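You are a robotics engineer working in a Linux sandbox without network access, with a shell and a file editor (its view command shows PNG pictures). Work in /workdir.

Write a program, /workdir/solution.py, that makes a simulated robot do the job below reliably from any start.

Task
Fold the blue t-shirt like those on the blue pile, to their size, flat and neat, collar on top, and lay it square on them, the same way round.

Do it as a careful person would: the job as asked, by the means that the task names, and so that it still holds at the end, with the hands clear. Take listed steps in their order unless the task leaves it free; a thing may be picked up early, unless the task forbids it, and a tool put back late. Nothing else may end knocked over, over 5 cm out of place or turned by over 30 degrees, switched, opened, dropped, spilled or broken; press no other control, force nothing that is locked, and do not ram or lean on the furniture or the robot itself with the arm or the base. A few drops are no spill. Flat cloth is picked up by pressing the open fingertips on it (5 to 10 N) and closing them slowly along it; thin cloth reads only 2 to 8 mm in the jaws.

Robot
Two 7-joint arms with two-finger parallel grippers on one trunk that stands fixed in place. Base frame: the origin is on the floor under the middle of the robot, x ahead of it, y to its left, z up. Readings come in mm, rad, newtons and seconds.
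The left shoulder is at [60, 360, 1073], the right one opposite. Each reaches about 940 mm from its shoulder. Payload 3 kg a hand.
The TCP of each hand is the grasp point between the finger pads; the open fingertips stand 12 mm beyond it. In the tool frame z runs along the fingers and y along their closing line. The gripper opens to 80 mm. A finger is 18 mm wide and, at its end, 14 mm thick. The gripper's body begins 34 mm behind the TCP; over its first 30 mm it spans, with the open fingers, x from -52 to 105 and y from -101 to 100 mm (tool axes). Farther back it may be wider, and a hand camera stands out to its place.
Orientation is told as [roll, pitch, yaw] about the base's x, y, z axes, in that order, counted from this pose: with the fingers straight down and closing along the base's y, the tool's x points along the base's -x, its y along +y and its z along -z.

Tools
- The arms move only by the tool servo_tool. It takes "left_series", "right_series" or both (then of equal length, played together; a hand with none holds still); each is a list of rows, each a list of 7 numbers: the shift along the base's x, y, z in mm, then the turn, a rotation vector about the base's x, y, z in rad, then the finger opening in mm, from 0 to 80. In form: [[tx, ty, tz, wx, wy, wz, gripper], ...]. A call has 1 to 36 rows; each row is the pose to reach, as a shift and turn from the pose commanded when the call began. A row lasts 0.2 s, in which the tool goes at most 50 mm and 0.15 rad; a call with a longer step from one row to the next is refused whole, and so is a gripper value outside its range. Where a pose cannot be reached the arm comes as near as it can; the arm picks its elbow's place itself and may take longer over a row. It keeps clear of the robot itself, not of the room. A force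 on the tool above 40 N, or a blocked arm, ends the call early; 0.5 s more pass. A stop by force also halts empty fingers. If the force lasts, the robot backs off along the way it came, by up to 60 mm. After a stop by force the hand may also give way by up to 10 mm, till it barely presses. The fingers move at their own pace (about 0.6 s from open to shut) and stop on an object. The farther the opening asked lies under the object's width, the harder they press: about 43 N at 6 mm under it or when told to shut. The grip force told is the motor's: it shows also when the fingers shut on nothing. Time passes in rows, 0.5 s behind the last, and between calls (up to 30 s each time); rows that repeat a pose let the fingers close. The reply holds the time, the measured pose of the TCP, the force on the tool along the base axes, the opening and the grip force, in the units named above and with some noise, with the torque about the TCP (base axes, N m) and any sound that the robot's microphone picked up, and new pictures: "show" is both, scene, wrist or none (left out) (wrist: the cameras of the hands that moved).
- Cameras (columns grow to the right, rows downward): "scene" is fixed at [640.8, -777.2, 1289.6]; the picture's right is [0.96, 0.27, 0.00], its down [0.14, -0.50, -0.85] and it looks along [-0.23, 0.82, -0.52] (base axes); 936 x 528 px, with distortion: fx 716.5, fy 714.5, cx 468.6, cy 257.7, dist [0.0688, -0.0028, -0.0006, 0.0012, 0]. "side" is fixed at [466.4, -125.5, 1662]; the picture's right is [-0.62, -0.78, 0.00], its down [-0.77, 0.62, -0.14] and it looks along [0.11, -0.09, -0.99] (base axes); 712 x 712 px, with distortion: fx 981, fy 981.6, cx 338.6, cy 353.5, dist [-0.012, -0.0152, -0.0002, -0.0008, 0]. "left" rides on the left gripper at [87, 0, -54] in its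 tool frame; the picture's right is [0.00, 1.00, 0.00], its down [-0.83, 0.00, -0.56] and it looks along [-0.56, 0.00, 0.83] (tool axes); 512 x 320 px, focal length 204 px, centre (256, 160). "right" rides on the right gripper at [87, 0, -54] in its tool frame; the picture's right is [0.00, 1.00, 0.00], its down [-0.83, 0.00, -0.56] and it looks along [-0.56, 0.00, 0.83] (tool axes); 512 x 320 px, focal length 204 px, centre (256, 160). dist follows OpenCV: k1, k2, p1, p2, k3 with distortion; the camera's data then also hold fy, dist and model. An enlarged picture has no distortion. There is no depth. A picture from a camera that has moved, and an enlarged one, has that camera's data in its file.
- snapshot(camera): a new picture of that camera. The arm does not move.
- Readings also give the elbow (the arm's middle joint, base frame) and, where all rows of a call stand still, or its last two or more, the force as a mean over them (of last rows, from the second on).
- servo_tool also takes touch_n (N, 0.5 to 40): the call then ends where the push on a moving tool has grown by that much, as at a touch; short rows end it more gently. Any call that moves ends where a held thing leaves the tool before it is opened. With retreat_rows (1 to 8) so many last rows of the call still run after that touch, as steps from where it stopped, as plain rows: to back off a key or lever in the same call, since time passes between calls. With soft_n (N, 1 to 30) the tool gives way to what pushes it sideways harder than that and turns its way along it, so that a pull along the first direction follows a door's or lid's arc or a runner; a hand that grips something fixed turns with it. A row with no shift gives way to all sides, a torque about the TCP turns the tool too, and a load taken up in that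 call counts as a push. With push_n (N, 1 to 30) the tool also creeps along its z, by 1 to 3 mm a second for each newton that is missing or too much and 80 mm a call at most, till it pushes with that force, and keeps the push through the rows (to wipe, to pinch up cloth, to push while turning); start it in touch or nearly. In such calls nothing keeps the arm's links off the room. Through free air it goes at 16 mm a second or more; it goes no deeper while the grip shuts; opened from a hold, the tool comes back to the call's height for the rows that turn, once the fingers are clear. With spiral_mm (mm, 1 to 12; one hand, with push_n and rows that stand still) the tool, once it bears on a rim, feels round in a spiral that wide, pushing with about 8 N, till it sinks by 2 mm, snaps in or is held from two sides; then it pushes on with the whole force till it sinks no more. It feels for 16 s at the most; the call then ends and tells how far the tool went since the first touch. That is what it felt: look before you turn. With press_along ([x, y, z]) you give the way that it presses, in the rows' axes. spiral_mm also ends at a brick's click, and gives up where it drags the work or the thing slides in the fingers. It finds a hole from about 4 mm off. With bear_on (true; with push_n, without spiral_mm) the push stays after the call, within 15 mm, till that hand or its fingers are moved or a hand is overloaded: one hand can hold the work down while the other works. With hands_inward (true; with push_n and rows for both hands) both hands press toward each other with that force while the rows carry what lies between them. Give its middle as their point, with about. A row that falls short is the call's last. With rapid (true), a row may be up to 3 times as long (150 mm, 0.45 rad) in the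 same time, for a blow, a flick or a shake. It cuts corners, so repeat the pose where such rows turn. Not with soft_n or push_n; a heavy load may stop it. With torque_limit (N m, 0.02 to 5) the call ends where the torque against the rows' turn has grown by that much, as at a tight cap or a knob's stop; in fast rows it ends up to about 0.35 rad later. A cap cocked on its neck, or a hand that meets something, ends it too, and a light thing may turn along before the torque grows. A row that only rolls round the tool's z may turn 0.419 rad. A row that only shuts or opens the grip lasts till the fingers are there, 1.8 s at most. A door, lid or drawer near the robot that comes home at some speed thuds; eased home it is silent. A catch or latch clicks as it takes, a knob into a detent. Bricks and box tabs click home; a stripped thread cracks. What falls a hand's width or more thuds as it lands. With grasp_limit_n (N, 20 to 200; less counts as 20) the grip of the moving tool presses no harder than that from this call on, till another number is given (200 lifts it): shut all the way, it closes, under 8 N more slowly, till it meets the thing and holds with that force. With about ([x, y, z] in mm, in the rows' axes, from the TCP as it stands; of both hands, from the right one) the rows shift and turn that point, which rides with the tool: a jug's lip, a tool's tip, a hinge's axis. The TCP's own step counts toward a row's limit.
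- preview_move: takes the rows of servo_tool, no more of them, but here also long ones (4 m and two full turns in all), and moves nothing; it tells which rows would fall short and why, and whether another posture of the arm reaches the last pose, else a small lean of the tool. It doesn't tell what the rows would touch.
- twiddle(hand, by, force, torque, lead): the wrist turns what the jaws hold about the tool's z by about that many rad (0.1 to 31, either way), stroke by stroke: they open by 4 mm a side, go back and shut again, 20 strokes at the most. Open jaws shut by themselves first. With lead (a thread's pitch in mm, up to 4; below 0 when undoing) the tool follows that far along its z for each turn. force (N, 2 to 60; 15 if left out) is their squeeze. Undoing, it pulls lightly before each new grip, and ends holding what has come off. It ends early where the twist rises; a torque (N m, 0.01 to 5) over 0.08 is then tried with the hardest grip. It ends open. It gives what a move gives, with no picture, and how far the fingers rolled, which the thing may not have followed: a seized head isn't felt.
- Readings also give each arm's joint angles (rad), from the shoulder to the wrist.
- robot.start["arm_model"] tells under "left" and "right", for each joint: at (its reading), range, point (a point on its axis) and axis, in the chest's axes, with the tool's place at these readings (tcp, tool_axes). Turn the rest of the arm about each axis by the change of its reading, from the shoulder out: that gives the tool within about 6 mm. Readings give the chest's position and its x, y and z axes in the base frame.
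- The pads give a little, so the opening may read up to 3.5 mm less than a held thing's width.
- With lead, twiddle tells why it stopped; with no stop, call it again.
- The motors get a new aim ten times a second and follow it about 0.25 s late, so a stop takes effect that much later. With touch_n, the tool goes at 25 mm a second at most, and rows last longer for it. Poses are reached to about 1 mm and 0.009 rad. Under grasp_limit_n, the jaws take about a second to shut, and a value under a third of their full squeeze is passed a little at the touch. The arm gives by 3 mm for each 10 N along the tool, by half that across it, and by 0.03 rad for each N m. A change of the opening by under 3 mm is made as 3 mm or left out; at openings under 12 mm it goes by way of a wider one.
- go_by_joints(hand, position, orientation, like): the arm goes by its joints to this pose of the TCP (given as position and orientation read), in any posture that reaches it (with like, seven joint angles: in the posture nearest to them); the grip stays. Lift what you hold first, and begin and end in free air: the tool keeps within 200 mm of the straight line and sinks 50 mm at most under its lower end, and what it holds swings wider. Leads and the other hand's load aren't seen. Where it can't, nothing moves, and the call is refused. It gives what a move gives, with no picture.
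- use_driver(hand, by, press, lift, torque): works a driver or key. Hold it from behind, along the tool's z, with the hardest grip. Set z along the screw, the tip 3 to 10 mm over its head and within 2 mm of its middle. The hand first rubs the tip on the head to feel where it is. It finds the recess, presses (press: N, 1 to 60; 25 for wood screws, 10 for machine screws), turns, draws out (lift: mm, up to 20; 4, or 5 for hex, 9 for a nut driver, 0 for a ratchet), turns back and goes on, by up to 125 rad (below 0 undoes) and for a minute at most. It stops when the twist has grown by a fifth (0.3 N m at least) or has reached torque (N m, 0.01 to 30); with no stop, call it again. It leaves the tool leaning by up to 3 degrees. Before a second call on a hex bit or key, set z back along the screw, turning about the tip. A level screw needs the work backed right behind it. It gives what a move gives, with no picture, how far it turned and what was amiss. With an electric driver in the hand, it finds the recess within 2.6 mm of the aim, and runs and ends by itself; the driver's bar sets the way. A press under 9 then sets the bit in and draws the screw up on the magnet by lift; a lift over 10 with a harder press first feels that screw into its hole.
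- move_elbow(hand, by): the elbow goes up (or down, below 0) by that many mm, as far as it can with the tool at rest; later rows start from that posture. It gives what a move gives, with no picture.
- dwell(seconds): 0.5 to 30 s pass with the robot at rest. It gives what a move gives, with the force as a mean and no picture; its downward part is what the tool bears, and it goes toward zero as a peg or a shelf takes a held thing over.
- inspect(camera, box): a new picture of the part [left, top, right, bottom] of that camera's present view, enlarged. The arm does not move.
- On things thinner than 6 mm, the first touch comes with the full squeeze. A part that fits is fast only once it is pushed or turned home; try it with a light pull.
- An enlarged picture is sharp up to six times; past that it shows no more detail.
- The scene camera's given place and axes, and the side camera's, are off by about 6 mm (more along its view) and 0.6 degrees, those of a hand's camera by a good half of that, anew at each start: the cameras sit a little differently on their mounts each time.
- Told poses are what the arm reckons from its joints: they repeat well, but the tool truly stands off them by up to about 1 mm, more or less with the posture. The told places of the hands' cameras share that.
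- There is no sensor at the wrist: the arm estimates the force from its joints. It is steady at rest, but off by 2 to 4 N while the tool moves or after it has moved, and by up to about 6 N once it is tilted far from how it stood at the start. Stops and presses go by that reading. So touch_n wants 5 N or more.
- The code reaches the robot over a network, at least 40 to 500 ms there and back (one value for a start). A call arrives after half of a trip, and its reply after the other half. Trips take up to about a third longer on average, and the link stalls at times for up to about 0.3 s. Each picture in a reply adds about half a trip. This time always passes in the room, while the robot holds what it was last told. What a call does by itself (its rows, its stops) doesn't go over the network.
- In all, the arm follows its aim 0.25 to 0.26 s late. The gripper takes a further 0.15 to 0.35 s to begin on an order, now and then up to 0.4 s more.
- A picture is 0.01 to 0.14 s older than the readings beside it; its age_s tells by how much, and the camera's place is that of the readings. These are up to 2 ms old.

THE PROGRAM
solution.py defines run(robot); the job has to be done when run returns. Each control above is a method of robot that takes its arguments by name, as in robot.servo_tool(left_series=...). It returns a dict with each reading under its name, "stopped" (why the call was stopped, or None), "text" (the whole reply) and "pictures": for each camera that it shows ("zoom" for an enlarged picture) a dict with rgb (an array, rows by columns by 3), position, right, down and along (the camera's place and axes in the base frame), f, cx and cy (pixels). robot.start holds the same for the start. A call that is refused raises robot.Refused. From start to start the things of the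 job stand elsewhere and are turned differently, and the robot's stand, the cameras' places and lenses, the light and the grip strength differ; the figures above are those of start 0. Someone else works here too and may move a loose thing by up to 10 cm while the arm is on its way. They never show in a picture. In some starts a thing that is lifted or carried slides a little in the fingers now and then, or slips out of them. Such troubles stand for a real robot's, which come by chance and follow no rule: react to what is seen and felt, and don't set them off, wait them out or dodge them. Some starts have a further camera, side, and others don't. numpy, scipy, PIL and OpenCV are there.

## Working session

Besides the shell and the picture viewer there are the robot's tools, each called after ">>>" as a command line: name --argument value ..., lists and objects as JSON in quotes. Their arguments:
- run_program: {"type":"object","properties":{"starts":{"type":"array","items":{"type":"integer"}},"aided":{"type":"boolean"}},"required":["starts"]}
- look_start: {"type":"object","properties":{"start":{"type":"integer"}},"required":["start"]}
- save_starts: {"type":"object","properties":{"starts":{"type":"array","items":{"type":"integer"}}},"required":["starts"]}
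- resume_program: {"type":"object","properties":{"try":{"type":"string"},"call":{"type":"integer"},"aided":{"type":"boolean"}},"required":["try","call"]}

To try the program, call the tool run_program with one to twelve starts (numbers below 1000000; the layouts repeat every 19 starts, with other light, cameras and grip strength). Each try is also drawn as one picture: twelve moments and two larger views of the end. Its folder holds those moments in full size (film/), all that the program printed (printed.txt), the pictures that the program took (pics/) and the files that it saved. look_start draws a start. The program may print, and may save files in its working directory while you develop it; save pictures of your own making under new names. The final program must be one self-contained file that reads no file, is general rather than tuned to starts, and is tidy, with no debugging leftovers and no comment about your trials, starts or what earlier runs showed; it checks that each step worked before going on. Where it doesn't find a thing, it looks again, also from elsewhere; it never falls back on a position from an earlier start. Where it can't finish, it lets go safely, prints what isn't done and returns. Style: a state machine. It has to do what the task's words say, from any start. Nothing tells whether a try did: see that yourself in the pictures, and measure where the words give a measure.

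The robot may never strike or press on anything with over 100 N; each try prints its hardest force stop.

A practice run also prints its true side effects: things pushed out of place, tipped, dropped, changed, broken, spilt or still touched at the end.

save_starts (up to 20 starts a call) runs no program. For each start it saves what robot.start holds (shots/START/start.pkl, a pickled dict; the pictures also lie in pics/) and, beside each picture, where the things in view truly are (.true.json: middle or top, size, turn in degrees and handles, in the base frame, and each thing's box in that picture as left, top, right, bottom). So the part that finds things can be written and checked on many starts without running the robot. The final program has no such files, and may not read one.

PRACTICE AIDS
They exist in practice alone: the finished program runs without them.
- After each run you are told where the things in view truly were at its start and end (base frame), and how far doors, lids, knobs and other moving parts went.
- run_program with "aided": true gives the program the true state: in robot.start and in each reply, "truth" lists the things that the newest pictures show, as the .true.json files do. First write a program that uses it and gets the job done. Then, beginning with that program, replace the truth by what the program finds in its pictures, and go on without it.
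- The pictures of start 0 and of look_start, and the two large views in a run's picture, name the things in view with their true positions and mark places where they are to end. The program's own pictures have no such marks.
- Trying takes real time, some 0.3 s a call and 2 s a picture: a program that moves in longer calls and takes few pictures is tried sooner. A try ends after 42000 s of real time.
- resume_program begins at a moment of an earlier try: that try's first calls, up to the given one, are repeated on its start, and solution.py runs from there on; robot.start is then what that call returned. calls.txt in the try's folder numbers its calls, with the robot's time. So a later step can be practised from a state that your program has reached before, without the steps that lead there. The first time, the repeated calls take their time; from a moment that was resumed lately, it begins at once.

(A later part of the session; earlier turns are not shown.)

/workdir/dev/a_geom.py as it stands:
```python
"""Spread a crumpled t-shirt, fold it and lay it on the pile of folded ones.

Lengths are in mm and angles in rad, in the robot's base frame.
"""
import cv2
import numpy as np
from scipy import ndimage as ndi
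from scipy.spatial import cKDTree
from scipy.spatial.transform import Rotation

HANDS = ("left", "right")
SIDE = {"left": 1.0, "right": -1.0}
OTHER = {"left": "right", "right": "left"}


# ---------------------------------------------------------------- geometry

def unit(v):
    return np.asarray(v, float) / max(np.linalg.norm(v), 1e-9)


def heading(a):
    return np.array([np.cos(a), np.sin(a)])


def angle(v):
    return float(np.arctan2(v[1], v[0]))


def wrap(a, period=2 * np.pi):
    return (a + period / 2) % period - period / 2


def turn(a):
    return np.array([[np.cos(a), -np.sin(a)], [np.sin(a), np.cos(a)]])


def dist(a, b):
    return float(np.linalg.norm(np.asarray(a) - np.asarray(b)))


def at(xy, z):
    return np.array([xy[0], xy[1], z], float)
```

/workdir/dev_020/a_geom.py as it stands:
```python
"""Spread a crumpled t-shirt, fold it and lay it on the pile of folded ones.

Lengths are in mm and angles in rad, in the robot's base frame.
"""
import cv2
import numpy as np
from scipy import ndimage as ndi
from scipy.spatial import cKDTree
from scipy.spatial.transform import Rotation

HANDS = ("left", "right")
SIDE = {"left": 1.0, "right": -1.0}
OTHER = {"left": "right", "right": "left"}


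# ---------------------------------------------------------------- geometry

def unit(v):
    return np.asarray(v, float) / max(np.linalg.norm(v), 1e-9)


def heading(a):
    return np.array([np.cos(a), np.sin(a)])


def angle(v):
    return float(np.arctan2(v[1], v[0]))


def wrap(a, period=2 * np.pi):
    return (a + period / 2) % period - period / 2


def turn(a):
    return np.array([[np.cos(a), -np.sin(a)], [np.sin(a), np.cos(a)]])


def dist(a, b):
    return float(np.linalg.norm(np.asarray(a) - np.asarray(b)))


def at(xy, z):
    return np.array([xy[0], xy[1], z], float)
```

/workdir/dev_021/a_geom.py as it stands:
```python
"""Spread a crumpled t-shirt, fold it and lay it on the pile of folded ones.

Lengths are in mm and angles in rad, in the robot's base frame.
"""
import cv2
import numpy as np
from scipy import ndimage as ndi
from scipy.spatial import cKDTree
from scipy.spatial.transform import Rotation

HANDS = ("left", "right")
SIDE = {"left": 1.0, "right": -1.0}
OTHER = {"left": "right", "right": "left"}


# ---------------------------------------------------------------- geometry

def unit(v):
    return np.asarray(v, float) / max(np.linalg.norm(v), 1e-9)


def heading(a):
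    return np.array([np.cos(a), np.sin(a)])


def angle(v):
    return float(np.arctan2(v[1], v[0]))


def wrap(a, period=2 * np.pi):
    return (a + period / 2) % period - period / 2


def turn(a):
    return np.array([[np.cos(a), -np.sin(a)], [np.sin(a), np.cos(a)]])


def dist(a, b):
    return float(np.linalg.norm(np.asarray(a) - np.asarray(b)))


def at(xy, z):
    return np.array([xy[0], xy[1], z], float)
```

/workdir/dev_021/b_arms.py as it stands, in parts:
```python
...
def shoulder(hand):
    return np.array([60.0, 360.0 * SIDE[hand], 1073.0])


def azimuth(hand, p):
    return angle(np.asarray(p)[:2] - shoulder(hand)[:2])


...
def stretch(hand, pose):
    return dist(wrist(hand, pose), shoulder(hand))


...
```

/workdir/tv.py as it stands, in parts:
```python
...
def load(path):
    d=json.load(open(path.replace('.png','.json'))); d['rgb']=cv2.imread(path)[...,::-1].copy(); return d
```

```bash
cd /workdir; sed -n 1,270p dev/e_job.py
```

```text
# ---------------------------------------------------------------- the job

TOUCH = 13.0  # height of the TCP when the fingertips touch
SHIRT_LENGTH = 427.0
HEM_SPAN = 284.0
NEAREST = 250.0  # cloth hangs no nearer to the robot than this
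CLOSE_LEAN = 0.22
CREEP = 1.5  # per row, where the fingertips may meet the table
MOST_LIFTS = 30


def report(*words):
    print(*words)


def hand_line(left, right):
    """The direction from the right hand's place to the left one's."""
    return np.pi / 2 + wrap(angle(left - right) - np.pi / 2)


def area_points(outline):
    """Points spread over the edge and the inside of an outline."""
    outline = np.asarray(outline, "f4")
    low, high = outline.min(0), outline.max(0)
    grid = np.mgrid[low[0]:high[0]:35, low[1]:high[1]:35].reshape(2, -1).T
    inner = [p for p in grid if cv2.pointPolygonTest(outline, tuple(p), True) > 15]
    return np.vstack([resample(outline, 25)[0], *inner])


def trapezium(near, near_half, far, far_half):
    return area_points([[near, -near_half], [far, -far_half], [far, far_half], [near, near_half]])


class Job:
    """The state machine: each state does one step, checks it and returns the next state."""

    def __init__(self, robot):
        self.robot, self.arms = robot, Arms(robot)
        self.holding, self.twist = set(), {}
        self.lifts = self.misses = self.ropes = self.spreads = self.hem_lays = self.folds = self.placings = 0
        self.table = self.pile = self.pile_top = None
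        self.shirt = self.grip = self.axis = self.spot = self.packet = None
        self.clutter = self.room = None
        self.pile_moved = False

    # ------------------------------------------------------------ looking

    def go(self, goals):
        """Take hands to their poses; one that is idle and empty goes aside."""
        idle = {h: parked(h) for h in HANDS if h not in goals and h not in self.holding}
        level = self.table + 160 if self.table else max(self.arms.pose[h][2] for h in HANDS)
        return self.arms.travel({**idle, **goals}, level)

    def snapshot(self, hand):
        picture = self.robot.snapshot(camera=hand)["pictures"][hand]
        return {**picture, "rgb": picture["rgb"][:FINGERS_ROW]}

    def photograph(self, hand, eye, zooms=ZOOMS):
        """Pictures with the hand's camera looking straight down from eye."""
        pose = np.array([0, 0, 0, -SIDE[hand] * np.pi, 0.55, 0, 80])
        pose[:3] = eye - tool_axes(pose) @ CAMERA
        other = balls(OTHER[hand], self.arms.pose[OTHER[hand]])
        while self.holding and gap(balls(hand, pose), other) < 50 and abs(pose[1] - eye[1]) < 250:
            pose[1] += 25 * SIDE[hand]
        self.go({hand: pose})
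        return [self.snapshot(hand)] + [self.robot.inspect(camera=hand, box=box)["pictures"]["zoom"] for box in zooms]

    def look(self, above=3.0, ahead=0.0):
        """See the work place anew with a free hand's camera, and find the shirt in it."""
        hand = "left" if "right" in self.holding else "right"
        x, y = max(self.edge + 120, 430) + ahead, self.middle[1] + 50 * SIDE[hand] * len(self.holding)
        for eye in ([x, y], [x - 90, y - 100], [x + 100, y + 200]):
            view = View(self.photograph(hand, at(eye, self.table + (540 if self.holding else 580))), self.table + above)
            top = view.shown_at(self.pile.outline(), self.pile_top)
            pile = filled(cv2.convexHull(np.vstack([self.pile.outline(), top]).astype("f4"))[:, 0])
            self.pile_moved = not self.holding and grown(view.blue | view.yellow, 25)[filled(top)].mean() < 0.96
            cloth = blobs(view.blue & ~grown(pile, 10) & self.worktop, 4000)
            if cloth:
                self.shirt = Patch(view, cloth[0])
                if not self.holding:
                    self.map_clutter(view, self.shirt.mask)
                return self.shirt
        self.shirt = None
        return None

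    def map_clutter(self, view, shirt):
        """Note what else stands on the table, and how much room is left round it."""
        things = view.seen & ~view.green & ~view.grey & ~grown(shirt, 8) & (GRID[..., 0] > self.edge + 15)
        self.clutter = self.clutter & ~(view.seen & ~grown(shirt, 8))
        for thing in blobs(things, 150):
            self.clutter |= thing
        taken = self.clutter | filled(self.pile.outline()) | (~self.worktop & (GRID[..., 0] > self.edge))
        self.room = CELL * (ndi.distance_transform_edt(~taken) - ndi.distance_transform_edt(taken))

    def heights(self, points):
        """How high things may stand at these places."""
        own = self.pile.own(points[:, :2]) - [self.pile.length / 2, 0]
        on_pile = np.all(np.abs(own) < [self.pile.length / 2 + 15, self.pile.width / 2 + 15], axis=1)
        return np.where(on_pile, self.pile_top + 5, self.table + 55 * self.clutter[cell(points)])

    def find_spot(self, footprint, reaches, directions, inside, least=0.0):
        """The frame in which a footprint keeps clearest of other things and within the arms' reach.

        reaches holds (hand, point, farthest); the points inside have to be well on the table,
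        and at least that far ahead of the robot.
        """
        origins = GRID[::7, ::7].reshape(-1, 2)
        origins = origins[(np.abs(origins[:, 0] - self.edge - 130) < 150)
                          & (np.abs(origins[:, 1] - self.middle[1]) < 400)]
        best = (np.inf, None)
        for direction in directions:
            places = origins[:, None] + footprint @ turn(direction).T
            cost = np.sum(np.clip(20 - self.room[cell(places)], 0, None) ** 2, 1) / 60
            cost += np.sum(np.clip(self.edge + 20 - places[..., 0], 0, None), 1) / 15
            cost += 40 * abs(direction - np.mean(directions))
            nearest = origins[:, 0] + np.min(np.asarray(inside) @ turn(direction)[0])
            cost += 30 * np.clip(max(self.edge + 35, least) - nearest, 0, None) + 0.7 * (origins[:, 0] - self.edge)
            for hand, point, farthest in reaches:
                away = np.linalg.norm(origins + turn(direction) @ point - shoulder(hand)[:2], axis=1)
                cost += 2 * np.clip(away - farthest, 0, None) + 0.5 * np.clip(330 - away, 0, None)
                cost += 0.1 * np.clip(away - farthest + 80, 0, None)
            if cost.min() < best[0]:
                best = (cost.min(), Frame(origins[np.argmin(cost)], direction))
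        return best[1]

    # ------------------------------------------------------------ handling

    def plan(self, grips, slack=np.pi / 2, base=None):
        """(cost, poses) for pinching at {hand: (place, yaw)}, or None."""
        z = (base or self.table) + TOUCH + 2
        return plan_pinch({h: (at(xy, z), yaw) for h, (xy, yaw) in grips.items()}, slack, self.heights,
                          {h: self.arms.pose[h] for h in self.holding})

    def plan_pair(self, left, right, slack=np.pi / 2, base=None):
        """A pinch with both hands, each closing across the line between them."""
        line = hand_line(left, right)
        if not -0.5 < line < np.pi + 0.2 or min(left[0], right[0]) < self.edge + 12:
            return None
        plan = self.plan({"left": (left, line - np.pi), "right": (right, line)}, slack, base)
        lifted = plan and {h: pose + 110 * np.eye(7)[2] for h, pose in plan[1].items()}
        return plan if plan and arms_gap(lifted) > 5 else None

    def pinch(self, poses, opening=36.0):
        """Press the open fingertips on the cloth and close them; True if every hand has cloth."""
        arms = self.arms
        self.lifts += 1
        self.misses += 1
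        high = {h: np.r_[pose[:2], pose[2] + 110, pose[3:6], opening] for h, pose in poses.items()}
        if not (self.go(high) and arms.move({h: {"z": poses[h][2] + 65} for h in poses})):
            return False
        for hand, pose in poses.items():
            for _ in range(2):
                arms.move({hand: {"z": pose[2] + 7}, "step": 10}, {hand: {"z": pose[2] - 4}, "step": CREEP}, touch_n=5)
                if arms.pose[hand][2] < pose[2] + 30:
                    break
        still = {h: {} for h in poses}
        shut = {h: {"grip": 0} for h in poses}
        if not arms.move({**still, "rows": 4}, {**shut, "rows": 5}, {**still, "rows": 2}, push_n=7):
            arms.move({h: {"z": arms.pose[h][2] - 2.5, "grip": opening} for h in poses}, {**still, "rows": 3},
                      {**shut, "rows": 5})
        self.holding |= set(poses)
        line = hand_line(arms.place("left"), arms.place("right"))
        self.twist.update({h: arms.pose[h][3] - line for h in poses})
        if self.has_cloth(poses):
            self.misses = 0
        return not self.misses

    def has_cloth(self, hands):
        return all(self.arms.width(h) > 0.6 for h in hands)

    def carry(self, *legs, **options):
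        """Move with cloth in the fingers; True if it is still there."""
        return self.arms.move(*legs, **options) and self.has_cloth(self.holding)

    def let_go(self, hands, opening=30.0):
        hands = list(hands)
        self.holding -= set(hands)
        if hands:
            self.arms.move({**{h: {"grip": opening} for h in hands}, "rows": 1},
                           {**{h: {} for h in hands}, "rows": 3},
                           {**{h: {"z": self.arms.pose[h][2] + 60} for h in hands}, "step": 25})

    def pair_leg(self, middle, line, span, z, **options):
        """A leg that has the hands span apart on a line; close together, their wrists lean apart."""
        return {**{h: {"p": at(middle + SIDE[h] * span / 2 * heading(line), z), "yaw": line + self.twist[h],
                       "lean": -SIDE[h] * heading(line) * CLOSE_LEAN * (span < 200)} for h in HANDS}, **options}

    @staticmethod
    def close_pair(frame, span, base):
        """Poses for pinching close together, on either side of a frame's origin."""
        line = frame.direction + np.pi / 2
        return {h: within_reach(h, np.array([*frame.place([0, SIDE[h] * span / 2]), base + TOUCH + 2,
                                             line - np.pi * (h == "left"),
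                                             *(-SIDE[h] * CLOSE_LEAN * heading(line)), 40.0])) for h in HANDS}

    def above_things(self, legs):
        """The legs, raised where the hands would come down on the table, the pile or the clutter."""
        for k, leg in enumerate(legs):
            for hand, rows in self.arms.rows(legs[:k + 1]).items():
                for pose in rows[-2:] if hand in leg and "p" in leg[hand] else ():
                    deep = sunk(pose - 8 * np.eye(7)[2], np.vstack([FINGERTIPS * [2, 1, 1], UNDERSIDE]), self.heights)
                    leg[hand]["p"] = at(leg[hand]["p"], max(leg[hand]["p"][2], pose[2] + deep if deep else 0))
        return legs

    @staticmethod
    def farthest(leg):
        return max(dist(leg[h]["p"][:2], shoulder(h)[:2]) for h in HANDS)

    def span(self):
        return dist(self.arms.place("left")[:2], self.arms.place("right")[:2])

    def hang(self, over, aim, height, span):
        """Lift the cloth with both hands till it hangs over a place, the hands on the line aim."""
        arms = self.arms
        left, right = arms.place("left")[:2], arms.place("right")[:2]
        middle, apart, line = (left + right) / 2, dist(left, right), hand_line(left, right)
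        ways, low = [], min(arms.pose[h][2] for h in HANDS)
        for twist in (self.twist, {"left": -np.pi, "right": 0.0}):
            for rise in ([0.6, 0.9, 1, 1, 1], [0.25, 0.35, 0.55, 0.85, 1], [0.2, 0.2, 0.25, 0.4, 1]):
                self.twist = twist
                legs = [{h: {"z": max(arms.pose[h][2], self.table + 100)} for h in HANDS}]
                for t, part in zip(np.linspace(0, 1, 5), rise):
                    legs.append(self.pair_leg(middle + (over - middle) * t, line + (aim - line) * t,
                                              apart + (span - apart) * t, max(self.table + height * part, low)))
                    for h in HANDS:
                        legs[-1][h]["lean"] = arms.pose[h][4:6] * min(1.0, 2 - 2 * part)
                ways.append((min(arms.clearance(legs), 20), legs, twist))
        clear, legs, self.twist = max(ways, key=lambda way: way[0])
        return clear > -10 and self.carry(*legs)

    def lay(self, spot, aim, depth, span, far):
        """Touch the hanging cloth down that far along a spot, and draw it out to the spot's origin.

        An end that comes to the table's edge is then set back from it.
        """
        def leg(along, height, **options):
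            return self.pair_leg(spot.place([along, 0]), aim, span, self.table + height, **options)

        while far > 220 and self.farthest(leg(far, 0)) > 905:
            far -= 10
        steep, back = min(depth - 35, far - 20), max(0.0, self.edge + 50 - spot.origin[0])
        return self.carry(*self.above_things([
            leg(far, depth + 50), leg(far, depth + 50, rows=3), leg(far - 10, depth, step=30),
            leg(far - 55, steep, step=30), leg(90, 105, step=35), leg(30, 50, step=35), leg(0, 30, step=20),
            leg(back / 2, 30 + back / 4, step=20), leg(back, 25, step=20)]))

    def spread_spot(self, span, depth):
        ends = [[0, span / 2], [0, -span / 2]]
        reaches = [("left", ends[0], 820), ("right", ends[1], 820), ("left", [depth, span / 2], 900),
                   ("right", [depth, -span / 2], 900), ("left", [330, 145], 840), ("right", [330, -145], 840)]
        shape = [[-15, span / 2], [-15, -span / 2], [100, -175], [depth, -175], [depth, 175], [100, 175]]
        return self.find_spot(area_points(shape), reaches, np.linspace(-0.2, 0.3, 6), np.add(ends, [60, 0]), NEAREST + 80)

    # ------------------------------------------------------------ states

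    def survey(self):
        """Find the mat, the table's height and its edge."""
        z = min(self.arms.pose[h][2] for h in HANDS)
        for x, y in ((430, -20), (650, 150), (650, -250)):
            pictures = [self.photograph("right", np.array([x, y - shift, 1340.0]), ())[0] for shift in (0, 220)]
            rows, columns = cell([[x + 380, y + 150], [x + 50, y - 370]])
            rough = level_of(pictures, GRID[rows[0]:rows[1], columns[0]:columns[1]], np.arange(z - 550, z - 50, 5.0))
            view = View(pictures, rough)
            mats = blobs(ndi.binary_closing(view.green, iterations=3), 60000)
            if not mats:
                continue
            low, high = np.percentile(GRID[mats[0]], [0.2, 99.8], axis=0)
            bare = np.minimum(ndi.distance_transform_edt(mats[0]) * CELL, 90)
            away = np.linalg.norm(GRID - shoulder("right")[:2], axis=2)
            spot = GRID[np.unravel_index(np.argmax(bare - np.abs(away - 600) / 8), bare.shape)]
```

```bash
cd /workdir; sed -n 270,510p dev/e_job.py; cat dev/x_dev.py dev/y_hooks.py dev/z_exp.py; cat mk.sh summ.sh
```

```text
            spot = GRID[np.unravel_index(np.argmax(bare - np.abs(away - 600) / 8), bare.shape)]
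            self.table = rough
            self.table = self.feel("right", spot, rough + 45, rough - 30)
            if self.table is not None:
                self.edge, self.middle = low[0] - 22, (low + high) / 2 + [0, 130]
                self.worktop = np.all((GRID > low - [150, 0]) & (GRID < high + [80, 330]), axis=2)
                self.clutter = np.zeros_like(self.worktop)
                return self.find_pile
        report("Not done: the table's mat was not found.")
        return None

    def feel(self, hand, place, highest, lowest):
        """The height of the surface at a place, by touch; None if nothing is met."""
        pose = within_reach(hand, np.array([*place, highest + TOUCH, -SIDE[hand] * 1.7, 0, 0, 20]))
        self.go({hand: pose + [0, 0, 100, 0, 0, 0, 0]})
        self.arms.move({hand: aim_at(pose)})
        self.arms.move({hand: {"z": lowest + TOUCH}, "step": CREEP}, touch_n=6)
        return self.arms.place(hand)[2] - TOUCH if self.arms.now["stopped"] else None

    def pile_pictures(self, near):
        return self.photograph("left", at([max(near[0] - 20, 400), near[1]], self.table + 540))

    def measure_pile(self, pictures, top):
        """The pile's rectangle, from its fold toward its collar; None if nothing like it shows."""
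        view = View(pictures, top - 8)
        found = []
        parts = [part for cloth in blobs(view.blue, 20000) for part in lobes(view.with_print(cloth), 70)]
        for cloth in (blob for part in parts for blob in blobs(part & view.blue, 15000)):
            patch = Patch(view, cloth)
            if patch.gear is not None:
                box = cv2.boxPoints(cv2.minAreaRect(patch.points.astype("f4")))
                long_side = max(box[1] - box[0], box[2] - box[1], key=np.linalg.norm)
                pile = Oblong(patch, angle(long_side * np.sign(long_side @ (patch.centre - patch.gear))))
                if pile.fill > 0.85 and 1.05 < pile.length / pile.width < 1.45:
                    found.append(pile)
        if self.pile:
            found = [pile for pile in found if dist(pile.middle(), self.pile.middle()) < 140]
        return max(found, key=lambda pile: pile.fill, default=None)

    def find_pile(self):
        """Tell the pile from the crumpled shirt by its straight sides, and feel its height."""
        for shift in (300, 100, 500, -100):
            eye = [self.edge + 200, min(self.middle[1] + shift, 350)]
            pile = self.measure_pile(self.pile_pictures(eye), self.table + 40)
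            if not pile:
                continue
            pictures = self.pile_pictures(pile.middle())
            top = self.feel("left", pile.middle(), self.table + 85, self.table + 8)
            pile = top and self.measure_pile(pictures, top)
            if pile:
                self.pile, self.pile_top = pile, top
                return self.assess
        report("Not done: the pile of folded shirts was not found.")
        return None

    def assess(self):
        """With empty hands, see how the shirt lies and choose the next step."""
        self.let_go(self.holding)
        if self.lifts > MOST_LIFTS:
            report("Not done: the shirt could not be spread, folded and laid on the pile.")
            return None
        if not self.look():
            return self.clear_pile
        if self.pile_moved:
            self.lifts += 1
            return self.find_pile
        hem = find_hem(self.shirt)
        state = hem is not None and self.choose_by_hem(hem)
        if not state and self.shirt.area > 60000 and self.spreads < 6:
            state = self.choose_pair()
        return state or self.hang_by_corner

    def choose_by_hem(self, hem):
        """The next step for a shirt whose hem shows, or None."""
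        direction = angle(hem[0] - hem[1]) - np.pi / 2
        frame = Frame(hem.mean(0) - SHIRT_LENGTH * heading(direction), direction)
        if self.shirt.gear is None and abs(wrap(direction)) < 0.7 and self.lies_flat(frame):
            self.folds = 0
            return self.free_sleeves
        if self.hem_lays > 3:
            return None
        depth = P("hem", 12) + 7 * (self.misses % 3)
        places = [self.shirt.inside_edge(tip - 16 * side * heading(direction + np.pi / 2) + 8 * heading(direction), 0)
                  - depth * heading(direction) for side, tip in zip((1, -1), hem)]
        plan = self.plan_pair(*places) or self.plan_pair(*places[::-1])
        self.grip = plan and plan[1]
        return plan and self.hang_by_hem

    def lies_flat(self, frame):
        """Find the shirt's axis, from its collar; True if the outline is that of an open shirt."""
        fit, neck = find_neck(self.shirt, frame)
        axis = Frame(neck, angle(frame.place([SHIRT_LENGTH, 0]) - neck))
        own = axis.own(self.shirt.edge)
        bands = [own[np.abs(own[:, 0] - along) < 20, 1] for along in (120, 250, 340)]
        if fit < 0.65 or own[:, 0].max() < 380 or min(map(len, bands)) < 10:
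            return False
        self.axis = Frame(neck, axis.direction + (bands[2].max() + bands[2].min()) / 2 / 340)
        return all(np.ptp(band) > 292 and min(band.max(), -band.min()) > 135 for band in bands)

    def corner_places(self):
        """(worth, tip, place to pinch) for the corners of the shirt that lie well on the table."""
        found = []
        for sharpness, tip in self.shirt.corners():
            place = tip + (26 + 14 * (self.misses % 3)) * self.shirt.inward(tip)
            if place[0] > self.edge + 15:
                found.append((sharpness - max(0.0, 40 - self.room[cell(place)]) / 15, tip, place))
        return found

    def choose_pair(self):
        """A corner that hung lowest is a true one; with the one farthest from it, it opens the shirt."""
        corners = self.corner_places()
        pairs = [(a[0] + b[0] + max(a[1][0], b[1][0]) / 120 + dist(a[1], b[1]) / 150, a[2], b[2])
                 for a in corners for b in corners
                 if dist(a[1], b[1]) > 260 and max(a[1][0], b[1][0]) > self.shirt.centre[0] + 40]
        for _, left, right in sorted(pairs, key=lambda pair: -pair[0])[:8]:
            plan = self.plan_pair(left, right)
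            if plan:
                self.grip = plan[1]
                return self.spread
        return None

    def best_corner(self, hand, merit):
        """Poses for pinching the corner of most merit that the hand can get at."""
        best = (-np.inf, None)
        for worth, tip, place in self.corner_places():
            if all(dist(tip, self.arms.place(h)[:2]) > 140 for h in self.holding):
                plan = self.plan({hand: (place, yaw_to_face(hand, place - tip))})
                if plan:
                    best = max(best, (worth + merit(tip) - 0.03 * plan[0], plan[1]), key=lambda item: item[0])
        return best[1]

    def hang_by_corner(self):
        """Begin anew from a corner in the right hand."""
        self.ropes = 2 if self.shirt.area < 60000 else 1 + self.lifts % 2
        self.spreads = self.hem_lays = 0
        self.grip = self.best_corner("right", lambda tip: 0.0)
        return self.draw_out

    def draw_out(self):
        """Hang the shirt from the right hand and draw it out on the table like a rope."""
        if not (self.grip and self.pinch(self.grip, 44)):
            self.lifts += not self.grip
            return self.assess
        self.ropes -= 1
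        reaches = [("right", [410, 0], 850), ("left", [410, 0], 790), ("right", [0, 0], 780)]
        spot = self.find_spot(trapezium(-30, 50, 440, 100), reaches, np.linspace(0.5, 1.3, 9), [[-20, 50]])

        def leg(along, height, **options):
            return {"right": {"p": at(spot.place([along, 0]), self.table + height), "yaw": spot.direction,
                              "lean": (0, 0)}, **options}

        if not self.carry({"right": {"z": self.table + 400}}, leg(410, 570), leg(410, 570, rows=2), leg(380, 490),
                          leg(0, 130, step=35)):
            return self.recover
        self.twist["right"] = 0.0
        return self.take_tail

    def take_tail(self):
        """Take the drawn-out shirt by its other end, which is a true corner."""
        if not self.look():
            return self.recover
        held = self.arms.place("right")[:2]
        if self.ropes <= 0 and np.linalg.norm(self.shirt.edge - held, axis=1).max() > 260:
            self.grip = self.best_corner("left", lambda tip: dist(tip, held) / 150)
            return self.spread
        self.carry({"right": {"z": self.table + 60}})
        self.let_go(["right"], 60)
        self.grip = self.best_corner("right", lambda tip: dist(tip, held) / 150)
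        return self.draw_out

    def spread(self):
        """Stretch the shirt between two of its corners and lay it out toward the robot."""
        if not self.grip:
            return self.recover
        if not self.pinch(self.grip, 44):
            self.let_go(self.grip, 44)
            return self.take_tail if self.holding and self.misses < 3 else self.recover
        self.spreads += 1
        spot = self.spread_spot(450, 330)
        over, aim = spot.place([230, 0]), spot.direction + np.pi / 2
        if not self.hang(over, aim, 500, np.clip(self.span(), 240, 440)):
            return self.recover
        self.arms.move(self.pair_leg(over, aim, 470, self.table + 500, step=20), touch_n=6)
        span = self.span() - 20
        depth = 330 if span > 400 else 430
        spot = self.spread_spot(span, depth)
        laid = self.has_cloth(HANDS) and self.lay(spot, spot.direction + np.pi / 2, depth, span, depth + 30)
        return self.assess if laid else self.recover

    def recover(self):
        """After a slip or a stop, put the shirt down on the free part of the mat."""
        kept = [h for h in ("right", "left") if h in self.holding and self.has_cloth([h])][:1]
        self.let_go(self.holding - set(kept), 60)
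        self.lifts += 1
        for hand in kept:
            self.go({})
            spot = self.find_spot(trapezium(0, 130, 300, 130), [(hand, [230, 0], 800)], [0.0], [[0, 0]])
            self.arms.move({hand: {"z": self.table + 560}}, {hand: {"p": at(spot.place([230, 0]), self.table + 560)}},
                           {hand: {"p": at(spot.place([70, 0]), self.table + 110)}})
        return self.assess

    def hem_leg(self, along, height, **options):
        return self.pair_leg(self.spot.place([along, 0]), self.spot.direction + np.pi / 2, HEM_SPAN,
                             self.table + height, **options)

    def hang_by_hem(self):
        """Hang the shirt by its hem, lay its chest down, and see which face is up."""
        if not self.pinch(self.grip, 34):
            return self.assess
        self.hem_lays += 1
        reaches = [(h, [SHIRT_LENGTH - 17, HEM_SPAN / 2 * SIDE[h]], 885) for h in HANDS]
        spot = self.spot = self.find_spot(area_points(OUTLINE), reaches, np.linspace(-0.4, 0.4, 9),
                                          [[50, 70], [50, -70]], NEAREST + 160)
        leg, first = self.hem_leg, max(-45.0, NEAREST - spot.origin[0])
        if not (self.hang(spot.place([130, 0]), spot.direction + np.pi / 2, 500, HEM_SPAN)
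                and self.carry(leg(first, 500), leg(first, 500, rows=3), leg(first + 10, 420, step=30),
                               leg(35, 385, step=30), leg(245, 185, step=30))):
            return self.recover
        chest = np.linalg.norm(GRID - spot.place([125, 0]), axis=2) < 90
        for hand in HANDS:
            if blobs(View([self.snapshot(hand)], self.table + 8).yellow & chest, 500):
                return self.lay_sideways
        return self.lay_away

    def lay_away(self):
        """Draw the shirt out away from the robot."""
        end = SHIRT_LENGTH - 10
        legs = [self.hem_leg(end - 55, 66, step=30), self.hem_leg(end, 22, step=20)]
        return self.assess if self.carry(*self.above_things(legs)) else self.recover

    def lay_sideways(self):
        """Lay the hem's corners one behind the other, so that the hands can change places."""
        ends = [[0, HEM_SPAN / 2], [0, -HEM_SPAN / 2]]
        reaches = [(h, end, 860) for h in HANDS for end in ends]
        spot = self.find_spot(trapezium(-60, 170, 300, 160), reaches, [0.1 - np.pi / 2], ends)
        aim = spot.direction + np.pi / 2
        laid = (self.carry(self.hem_leg(190, 470)) and self.hang(spot.place([150, 0]), aim, 470, HEM_SPAN)
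                and self.lay(spot, aim, 410, HEM_SPAN, 270))
        return self.assess if laid else self.recover
# ================= development hooks
import time, pickle
T0 = time.time()
def LOG(*a):
    with open('log.txt', 'a') as f: print(*a, file=f)
def I(v): return np.rint(np.asarray(v, float)).astype(int).tolist()
class Spy:
    def __init__(s, robot): s.robot = robot; s.start = robot.start; s.Refused = robot.Refused; s.n = 0; s.t = robot.start['time_s']; s.truth = None; s.k = 0; s.seed = int(abs(robot.start['left_position'][0]*10 + robot.start['right_position'][1]*10))
    def __getattr__(s, name):
        f = getattr(s.robot, name)
        def call(**kw):
            r = f(**kw); s.n += 1; s.t = r.get('time_s', s.t)
            for l in r['text'].split('\n'):
                if name == 'move_elbow' and l.startswith('time_s'): LOG('   elbow', kw['hand'], np.round(r[kw['hand']+'_joint angles'], 1))
                elif name != 'move_elbow' and 'out of reach' in l or (l.startswith('stopped') and 'as was asked' not in l): LOG('   !! #%d' % s.n, l[:210])
            if 'passed its limit' in r['text'] or 'blocked' in r['text'] or 'would meet' in r['text']:
                LOG('      ', {k: r[k] for k in r if k.split('_', 1)[-1] in ('position', 'orientation', 'contact_force', 'torque', 'joint angles', 'elbow', 'grip_width')}, {k: v for k, v in kw.items() if 'series' not in k})
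            for t in r.get('truth') or []:
                if t['name'] == 'blue t-shirt': s.truth = t
            return r
        return call
    def tr(s):
        t = s.truth
        if t: LOG('   truth', I(t['own_corners'] + [t['neck']]) if 'own_corners' in t else '', {k: v for k, v in t.items() if k not in ('name', 'own_corners', 'neck', 'box', 'handles')})
def report(*w): LOG('REPORT', *w)
_J = Job; _V = View; CUR = {}
class View(_V):
    def __init__(s, pictures, z):
        super().__init__(pictures, z)
        if len(pictures) > 2:
            job = CUR['job']; job.robot.k += 1
            cv2.imwrite('top_%02d_%s.jpg' % (job.robot.k, CUR['last']), s.rgb[..., ::-1], [1, 95])
def state_line(job, *a):
    r = job.arms.now
    LOG('[%.0f/%.0f #%d]' % (time.time()-T0, job.robot.t, job.robot.n), *a)
class Job(_J):
    def __init__(s, robot): super().__init__(Spy(robot)); CUR['job'] = s; CUR['last'] = 'start'; CUR['state'] = ''
    def pinch(s, poses, *a):
        ok = super().pinch(poses, *a); r = s.arms.now; CUR['last'] = CUR['state']
        LOG('   pinch', {h[0]: (I(r[h+'_position']), r[h+'_grip_width'], np.round(p[3:6], 1).tolist(), round(r[h+'_joint angles'][2], 1)) for h, p in poses.items()})
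        return ok
    def look(s, *a, **k):
        p = super().look(*a, **k); t = s.robot.truth
        if p: LOG('   look %d area %d gear %s' % (s.robot.k, p.area/1000, None if p.gear is None else I(p.gear)), t and (I(t['own_corners']+[t['neck']]) if 'own_corners' in t else '', t.get('lies_open'), t.get('top_z')))
        return p
    def lies_flat(s, frame):
        ok = super().lies_flat(frame); LOG('   flat', ok, 'fit %.2f' % find_neck(s.shirt, frame)[0], s.axis and (I(s.axis.origin), round(s.axis.direction, 2))); return ok
    def as_wide_as_pile(s, o):
        own = o.own(o.patch.edge)
        prof = [(I(own[np.abs(own[:, 0] - a) < 8, 1].max()), I(own[np.abs(own[:, 0] - a) < 8, 1].min())) for a in np.linspace(45, o.length - 20, 7)]
        LOG('   oblong L %.0f W %.0f B %.0f fill %.2f' % (o.length, o.width, o.breadth, o.fill), I(o.origin), '%.2f' % o.direction, ' '.join('%d/%d' % p for p in prof), 'gear', o.patch.gear is not None and I(o.own(o.patch.gear)))
        return super().as_wide_as_pile(o)
    def snapshot(s, hand):
        p = super().snapshot(hand)
        if CUR['state'] == 'hang_by_hem': cv2.imwrite('face_%d_%s.jpg' % (s.robot.n, hand), p['rgb'][..., ::-1])
        return p
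    def check(s):
        n = super().check(); s.robot.tr(); shot('end%d' % s.robot.n); w = CUR.get('stack'); pile = s.pile
        if w: own = pile.own(w.edge); LOG('   CHECK along', I([own[:, 0].min(), own[:, 0].max() - pile.length]), 'across', I([own[:, 1].max() - pile.width / 2, -own[:, 1].min() - pile.width / 2]), 'gear', w.gear is not None and I(pile.own(w.gear) - pile.own(pile.patch.gear)))
        COUNT['checks'] = COUNT.get('checks', 0) + 1
        return None if STOP and COUNT['checks'] >= CHECKS else n
    def stack(s):
        CUR['stack'] = super().stack(); return CUR['stack']
    def carry(s, *legs, **k):
        if CUR['state'] not in FILM: return super().carry(*legs, **k)
        ok = True
        for n in range(0, len(legs), 2):
            ok = ok and super().carry(*legs[n:n + 2], **k); shot('%03d_%s' % (s.robot.n, CUR['state']))
        return ok
    def find_spot(s, *a):
        f = super().find_spot(*a); LOG('   spot', I(f.origin), '%.2f' % f.direction); return f
    def measure_pile(s, pics, top):
        p = CUR['whole'] = super().measure_pile(pics, top)
        LOG('   pile', p and (I(p.middle()), '%.1f' % (np.degrees(p.direction)-90), I([p.width, p.length]), '%.2f' % p.fill), 'top %.0f table %.0f edge %.0f' % (top, s.table, s.edge)); return p
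    def let_go(s, hands, *a):
        if hands: LOG('   let go', {h[0]: (I(s.arms.place(h)), s.arms.width(h)) for h in hands})
        return super().let_go(hands, *a)
def run(robot):
    job = Job(robot); state = getattr(job, FIRST) if isinstance(FIRST, str) else FIRST(job)
    try:
        while state and time.time()-T0 < TLIMIT:
            CUR['state'] = state.__name__; state_line(job, state.__name__)
            state = state()
            if STOP > 1 and state and state.__name__ in ('assess', 'recover', 'begin_anew') and CUR['state'].startswith(('fold', 'put')):
                job.let_go(job.holding); job.look(); break
        job.let_go(job.holding); job.go({}); job.robot.tr()
    except Exception:
        import traceback; LOG(traceback.format_exc())
FIRST = 'survey'; TLIMIT = 4200; MOST_LIFTS = 13; TRIAL = {}; COUNT = {}; STOP = False; FILM = (); CHECKS = 1
def P(name, default):
    v = TRIAL.get(name)
    if v is None: return default
    COUNT[name] = COUNT.get(name, -1) + 1
    v = v[(CUR['job'].robot.seed if isinstance(v, list) else COUNT[name]) % len(v)]; COUNT[name] and isinstance(TRIAL[name], list) or LOG('   P', name, v); return v
def shot(name):
    job = CUR['job']; 'Fake' in str(job.robot.robot) or cv2.imwrite('shot_%s.jpg' % name, job.robot.snapshot(camera='scene')['pictures']['scene']['rgb'][..., ::-1])
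STOP = 2; TLIMIT = 2400; MOST_LIFTS = 24; CHECKS = 2
TRIAL = {'slant': (35, 25), 'broad': [90], 'beyond': (-50, 24), 'roll': (((10, 30), (30, 55), (55, 25), (70, 6), (30, 4), (-5, 4)), ((15, 35), (45, 70), (80, 25), (95, 6), (30, 4), (-5, 4)))}
#!/bin/sh
# mk.sh parts... : concatenate dev parts into solution.py
cd /workdir; cat dev/a_geom.py dev/b_arms.py dev/c_eyes.py > solution.py
for f in "$@"; do cat dev/$f.py >> solution.py; done
python3 -m py_compile solution.py
#!/bin/sh
# summ.sh RUN : one line of states per start
for d in /workdir/runs/$1_*; do echo "$(basename $d | cut -d_ -f2) $(grep -E '^\[|REPORT|Error' $d/log.txt | sed -E 's/^\[[^]]*\] //; s/hang_by_corner/HC/; s/draw_out/ro/; s/take_tail/tt/; s/spread/SP/; s/assess/a/; s/hang_by_hem/HEM/; s/lay_away/LA/; s/begin_anew/ANEW/; s/lay_sideways/SIDE/; s/survey|find_pile//; s/fold_sides/FS/; s/fold_in_half/FH/; s/put_on_pile/PUT/' | tr '\n' ' ') $(grep '^\[' $d/log.txt | tail -1 | cut -d']' -f1)]"; grep '!!' $d/log.txt | cut -c1-170 | head -${2:-3}; done
```

```bash
cd /workdir; cat > reach.py <<'E'
import json,glob,sys,numpy as np
exec(open('dev/a_geom.py').read()); exec(open('dev/b_arms.py').read())
for n in range(19):
    ps=[]
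    for f in glob.glob('shots/%d/pics/*.true.json'%n):
        ps+=[t for t in json.load(open(f))['things'] if t['name']=='folded blue t-shirt']
    if not ps: print(n,'none'); continue
    t=max(ps,key=lambda t:t['centre'][2]); d=np.radians(t['yaw']+90); c=np.array(t['centre'][:2])
    def pl(a,cr): return c+turn(d)@[a-110,cr]
    out=[]
    for a in (40,200,245):
        p=pl(a,-73); out.append(int(dist(p,shoulder('right')[:2])))
    p=pl(245,-73); az=azimuth('right',p)
    print(n,c,'dir %.0f'%np.degrees(d),'right reach',out,'az %.0f'%np.degrees(az),'left',int(dist(pl(245,73),shoulder('left')[:2])), 'z',t['centre'][2])
for lean in (0,.3,.5,.6,.7,.8,1.0,1.2):
  row=[]
  for z in (800,900,960,1000):
    r=700
    while stretch('right',np.array([60+r,-360,z,0,lean,0,0]))<712: r+=1
    row.append(r)
  print(lean,row)
E
python3 reach.py; ls runs | tail -30
```

```text
0 [732.  40.] dir 2 right reach [686, 832, 874] az 22 left 840 z 771.0
1 [610. 154.] dir 16 right reach [658, 806, 849] az 35 left 666 z 771.0
2 [685. 255.] dir -21 right reach [782, 855, 879] az 35 left 781 z 771.0
3 [492.  58.] dir 0 right reach [500, 625, 663] az 31 left 611 z 771.0
4 [589. 157.] dir 11 right reach [641, 782, 823] az 35 left 656 z 771.0
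5 [516. 126.] dir -20 right reach [572, 644, 670] az 34 left 643 z 771.0
6 [579. 271.] dir 28 right reach [725, 878, 921] az 43 left 605 z 771.0
7 [703. 115.] dir 15 right reach [708, 862, 905] az 29 left 767 z 771.0
8 [525. 198.] dir 4 right reach [625, 744, 781] az 39 left 599 z 771.0
9 [628. 299.] dir 27 right reach [778, 931, 974] az 42 left 658 z 771.0
10 [736. 150.] dir -28 right reach [751, 826, 851] az 27 left 855 z 771.0
11 [634.  96.] dir -4 right reach [632, 758, 796] az 28 left 741 z 771.0
12 [743. 154.] dir 25 right reach [773, 932, 976] az 31 left 778 z 771.0
13 [533. 159.] dir 7 right reach [601, 731, 770] az 37 left 608 z 771.0
14 [386. 326.] dir -8 right reach [670, 724, 745] az 53 left 470 z 771.0
15 [473. 300.] dir 0 right reach [679, 773, 803] az 47 left 548 z 771.0
16 [534.  -9.] dir -22 right reach [491, 585, 617] az 22 left 718 z 771.0
17 [743. 128.] dir 9 right reach [744, 893, 936] az 28 left 816 z 771.0
18 [480. 290.] dir -5 right reach [677, 759, 787] az 46 left 560 z 771.0
0 [797, 800, 794, 788]
0.3 [851, 858, 855, 851]
0.5 [876, 888, 888, 886]
0.6 [886, 900, 902, 900]
0.7 [892, 910, 913, 913]
0.8 [896, 916, 922, 922]
1.0 [894, 921, 930, 933]
1.2 [880, 914, 927, 933]
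016_start40
016_start41
016_start43
016_start44
016_start47
016_start48
016_start50
016_start52
016_start54
016_start56
017_start1
018_start44
019_start44
020_start52
021_start57
021_start58
021_start59
021_start61
021_start64
021_start65
021_start66
021_start68
021_start69
021_start72
021_start73
021_start74
022_start72
023_start72
024_start66
025_start66
```

```bash
cd /workdir; ls runs/025_start66; cat runs/025_start66/log.txt | cut -c1-220; cat mont.py tops.py one.py
```

```text
calls.txt
film
film.png
log.txt
pics
printed.txt
shot_end94.jpg
solution.py
top_01_start.jpg
top_02_start.jpg
top_03_start.jpg
top_04_free_sleeves.jpg
top_05_fold_sides.jpg
top_06_fold_sides.jpg
top_07_fold_in_half.jpg
top_08_fold_in_half.jpg
top_09_put_on_pile.jpg
top_10_take_back.jpg
top_11_take_back.jpg
top_12_take_back.jpg
[0/186 #0] survey
[13/205 #7] find_pile
   pile ([628, 297], '-63.5', [181, 218], '0.92') top 779 table 739 edge 338
   pile ([629, 296], '-63.1', [180, 218], '0.92') top 779 table 739 edge 338
[28/223 #18] assess
   look 3 area 138 gear None ([[787, 145, 742], [803, -177, 746], [480, -174, 741], [507, 136, 741], [381, -24, 742]], 0.92, 768.0)
   flat True fit 0.86 ([365, -29], np.float64(0.03))
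[33/228 #22] free_sleeves
   pinch {'l': ([481, 156, 756], 3.8, [-3.1, -0.0, -0.0], -0.1), 'r': ([482, -204, 759], 5.5, [3.2, 0.2, 0.0], -0.3)}
   P roll ((10, 30), (30, 55), (55, 25), (70, 6), (30, 4), (-5, 4))
   P roll ((15, 35), (45, 70), (80, 25), (95, 6), (30, 4), (-5, 4))
   let go {'r': ([482, -210, 756], 5.3), 'l': ([481, 162, 756], 3.8)}
   look 4 area 139 gear None ([[791, 147, 742], [793, -175, 747], [473, -252, 756], [507, 197, 749], [384, -18, 742]], 0.93, 764.0)
[305/270 #34] fold_sides
   pinch {'l': ([742, 131, 755], 2.9, [-3.1, -0.0, -0.0], -0.1)}
   let go {'l': ([744, 17, 764], 2.9)}
   pinch {'r': ([750, -164, 755], 2.2, [3.2, -0.0, -0.0], 0.1)}
   let go {'r': ([746, -60, 764], 2.2)}
   look 5 area 107 gear None ([[791, 25, 770], [794, -56, 756], [516, -230, 756], [525, 201, 749], [389, -16, 745]], 0.73, 776.0)
[493/316 #50] fold_sides
   P slant 35
   pinch {'l': ([502, 171, 754], 2.4, [-3.1, -0.0, -0.0], -0.1)}
   let go {'l': ([473, -38, 764], 2.4)}
   P slant 25
   pinch {'l': ([515, -224, 756], 2.4, [-3.5, 0.2, -0.1], -0.1)}
   let go {'l': ([484, -13, 764], 2.4)}
   look 6 area 75 gear None ([[787, 1, 767], [794, -46, 755], [482, -4, 771], [482, -22, 756], [381, -28, 742]], 0.5, 790.0)
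[679/360 #66] fold_sides
[679/360 #66] fold_in_half
   oblong L 437 W 181 B 186 fill 0.95 [365, -41] 0.05 84/-88 85/-92 87/-91 89/-90 92/-89 92/-90 90/-90 gear False
   P broad 90
   pinch {'l': ([394, 30, 758], 6.0, [-1.5, 0.0, -0.2], 0.3), 'r': ([401, -110, 757], 4.6, [1.6, -0.0, 0.2], 0.4)}
   let go {'l': ([828, 55, 777], 5.3), 'r': ([836, -89, 777], 3.8)}
[877/395 #73] put_on_pile
   pile ([629, 295], '-63.0', [179, 219], '0.92') top 779 table 739 edge 338
   look 8 area 35 gear [727, 4] ([[835, -3, 750], [831, -51, 748], [766, 22, 748], [759, 1, 751], [854, -4, 743]], 0.26, 774.0)
   oblong L 218 W 184 B 185 fill 0.88 [646, -20] -0.00 92/-92 92/-92 92/-92 91/-91 91/-90 90/-90 88/-82 gear [81, 24]
   !! #86 stopped in row 8 (left hand): the held thing left the tool; the commanded pose is now the measured one
   pinch {'l': ([678, 51, 762], 8.4, [-1.6, -0.0, -0.2], 0.2), 'r': ([677, -92, 760], 8.9, [1.6, 0.0, 0.2], 0.3)}
   let go {'l': ([522, 325, 805], 7.9), 'r': ([590, 192, 805], 8.4)}
[1546/451 #90] check
   P beyond -50
   truth [[669, 323, 791], [674, 303, 791], [610, 316, 791], [607, 299, 792], [688, 332, 784]] {'centre': [603.0, 282.0, 797.0], 'corners': [[486.0, 321.0, 808.0], [566.0, 168.0, 805.0], [726.0, 235.0, 784.0], [651.0, 40
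   CHECK along [-11, -6] across [2, 14] gear [-13, 6]
[1562/456 #95] take_back
   !! #100 stopped in row 7 (right hand): the held thing left the tool; the commanded pose is now the measured one
   pinch {'l': ([526, 323, 802], 10.3, [-1.1, 0.1, -0.2], 0.2), 'r': ([591, 195, 803], 11.3, [2.0, -0.1, 0.2], 0.4)}
   let go {'l': ([676, 55, 765], 9.6), 'r': ([675, -95, 765], 10.8)}
[2310/491 #104] put_on_pile
   pile ([633, 299], '-62.3', [180, 216], '0.93') top 779 table 739 edge 338
   look 11 area 32 gear [706, 2] ([[816, -16, 749], [805, -49, 749], [760, 4, 750], [747, -8, 751], [825, -12, 750]], 0.24, 786.0)
   oblong L 189 W 193 B 198 fill 0.89 [643, -23] -0.03 94/-91 94/-93 94/-94 96/-97 97/-98 99/-98 100/-96 gear [61, 27]
   elbow right [ 0.3 -0.4  0.5  2.2 -0.2  1.  -2.2]
   look 12 area 33 gear [715, 2] ([[816, -16, 749], [805, -49, 749], [760, 4, 750], [747, -8, 751], [825, -12, 750]], 0.24, 786.0)
   truth [[816, -16, 749], [805, -49, 749], [760, 4, 750], [747, -8, 751], [825, -12, 750]] {'centre': [727.0, -22.0, 755.0], 'corners': [[652.0, 66.0, 749.0], [654.0, -104.0, 758.0], [809.0, -126.0, 744.0], [820.0, 74.0
import sys, cv2, numpy as np, os
from PIL import Image, ImageDraw
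def mont(files, out='v/a.jpg', w=512, nc=3, h=None):
    ims=[Image.open(f).convert('RGB') for f in files]
    h=h or max(int(w*i.size[1]/i.size[0]) for i in ims[:1])
    nr=(len(ims)+nc-1)//nc
    M=Image.new('RGB',(w*nc,h*nr))
    for k,(f,i) in enumerate(zip(files,ims)):
        s=min(w/i.size[0],h/i.size[1]); i=i.resize((int(i.size[0]*s),int(i.size[1]*s)),Image.LANCZOS)
        ImageDraw.Draw(i).text((3,3),os.path.basename(f)[:-4],fill=(255,0,0),font_size=14)
        M.paste(i,((k%nc)*w,(k//nc)*h))
    M.save(out,quality=88)
if __name__=='__main__':
    w=int(sys.argv[1]); nc=int(sys.argv[2]); mont(sys.argv[3:],w=w,nc=nc)
import sys,glob,cv2,numpy as np,os
# tops.py width ncols files...: crops of top views round the mat (placed by the try's first look)
def box(f):
    im=cv2.imread(sorted(glob.glob(os.path.dirname(f)+'/top_0[1-4]_start*') or [f])[-1]); g=cv2.GaussianBlur(im,(0,0),1).astype(float)+3
    gr=(g[...,1]/g[...,0]>1.05)&(g[...,1]/g[...,2]>1.15)
    gr=cv2.morphologyEx(gr.astype('u1'),cv2.MORPH_OPEN,np.ones((9,9),'u1'))
    r,c=np.nonzero(gr); return int(np.percentile(r,99.5))+45,int(np.percentile(c,0.5))
def crop(f,S=int(os.environ.get('S',480)),H=int(os.environ.get('H',400)),L=int(os.environ.get('L',60))):
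    r1,c0=box(f); c0-=L; im=cv2.copyMakeBorder(cv2.imread(f),300,300,300,300,0)
    im=im[r1-H+300:r1+300,c0+300:c0+S+300]; return cv2.convertScaleAbs(im,alpha=min(2,95/max(1,np.median(im))))
w=int(sys.argv[1]); nc=int(sys.argv[2]); fs=sys.argv[3:]
ims=[crop(f) for f in fs]; h=int(w*ims[0].shape[0]/ims[0].shape[1]); nr=(len(fs)+nc-1)//nc; M=np.zeros((nr*h,nc*w,3),'u1')
for k,f in enumerate(fs):
    t=cv2.resize(ims[k],(w,h),interpolation=cv2.INTER_AREA); cv2.putText(t,f.split('start',1)[1].replace('top_','')[:-4][:16],(3,14),0,.5,(0,255,255),1)
    M[k//nc*h:k//nc*h+h,k%nc*w:k%nc*w+w]=t
cv2.imwrite('v/a.jpg',M,[1,88])
# one.py RUN START : fold views in one row, scene shots below
import subprocess,sys,glob,cv2,numpy as np,os
subprocess.run('N=5 W=380 python3 fold.py %s %s'%tuple(sys.argv[1:3]),shell=True)
a=cv2.imread('v/a.jpg'); x0,y0,w=map(int,os.environ.get('BOX','250,130,420').split(','))
sh=[cv2.resize(cv2.imread(f)[y0:y0+w*3//4,x0:x0+w],(475,356),interpolation=cv2.INTER_CUBIC) for f in sorted(glob.glob('runs/%s_start%s/shot*'%tuple(sys.argv[1:3])))][-4:]
cv2.imwrite('v/a.jpg',np.vstack([a,np.hstack(sh+[np.zeros((356,475,3),'u1')]*(4-len(sh)))]),[1,90])
```

```bash
cd /workdir; python3 - <<'E'
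import cv2,numpy as np
d='runs/025_start66/'
def crop(f,x,y,s=130):
    im=cv2.imread(d+f); r=int((1150-x)/1.5); c=int((600-y)/1.5)
    im=im[r-s:r+s,c-s:c+s]; return cv2.resize(cv2.convertScaleAbs(im,alpha=1.4),(470,470),interpolation=cv2.INTER_CUBIC)
a=[crop('top_07_fold_in_half.jpg',628,297),crop('top_08_fold_in_half.jpg',750,-20),crop('top_09_put_on_pile.jpg',628,297),crop('top_11_take_back.jpg',750,-20)]
s=cv2.imread(d+'shot_end94.jpg'); print(s.shape)
cv2.imwrite('v/a.jpg',np.hstack(a),[1,90]); cv2.imwrite('v/b.jpg',s)
E
ls runs/025_start66/film
```

```text
(528, 936, 3)
00_186s.png
01_209s.png
02_223s.png
03_252s.png
04_267s.png
05_304s.png
06_321s.png
07_360s.png
08_383s.png
09_437s.png
10_457s.png
11_509s.png
```

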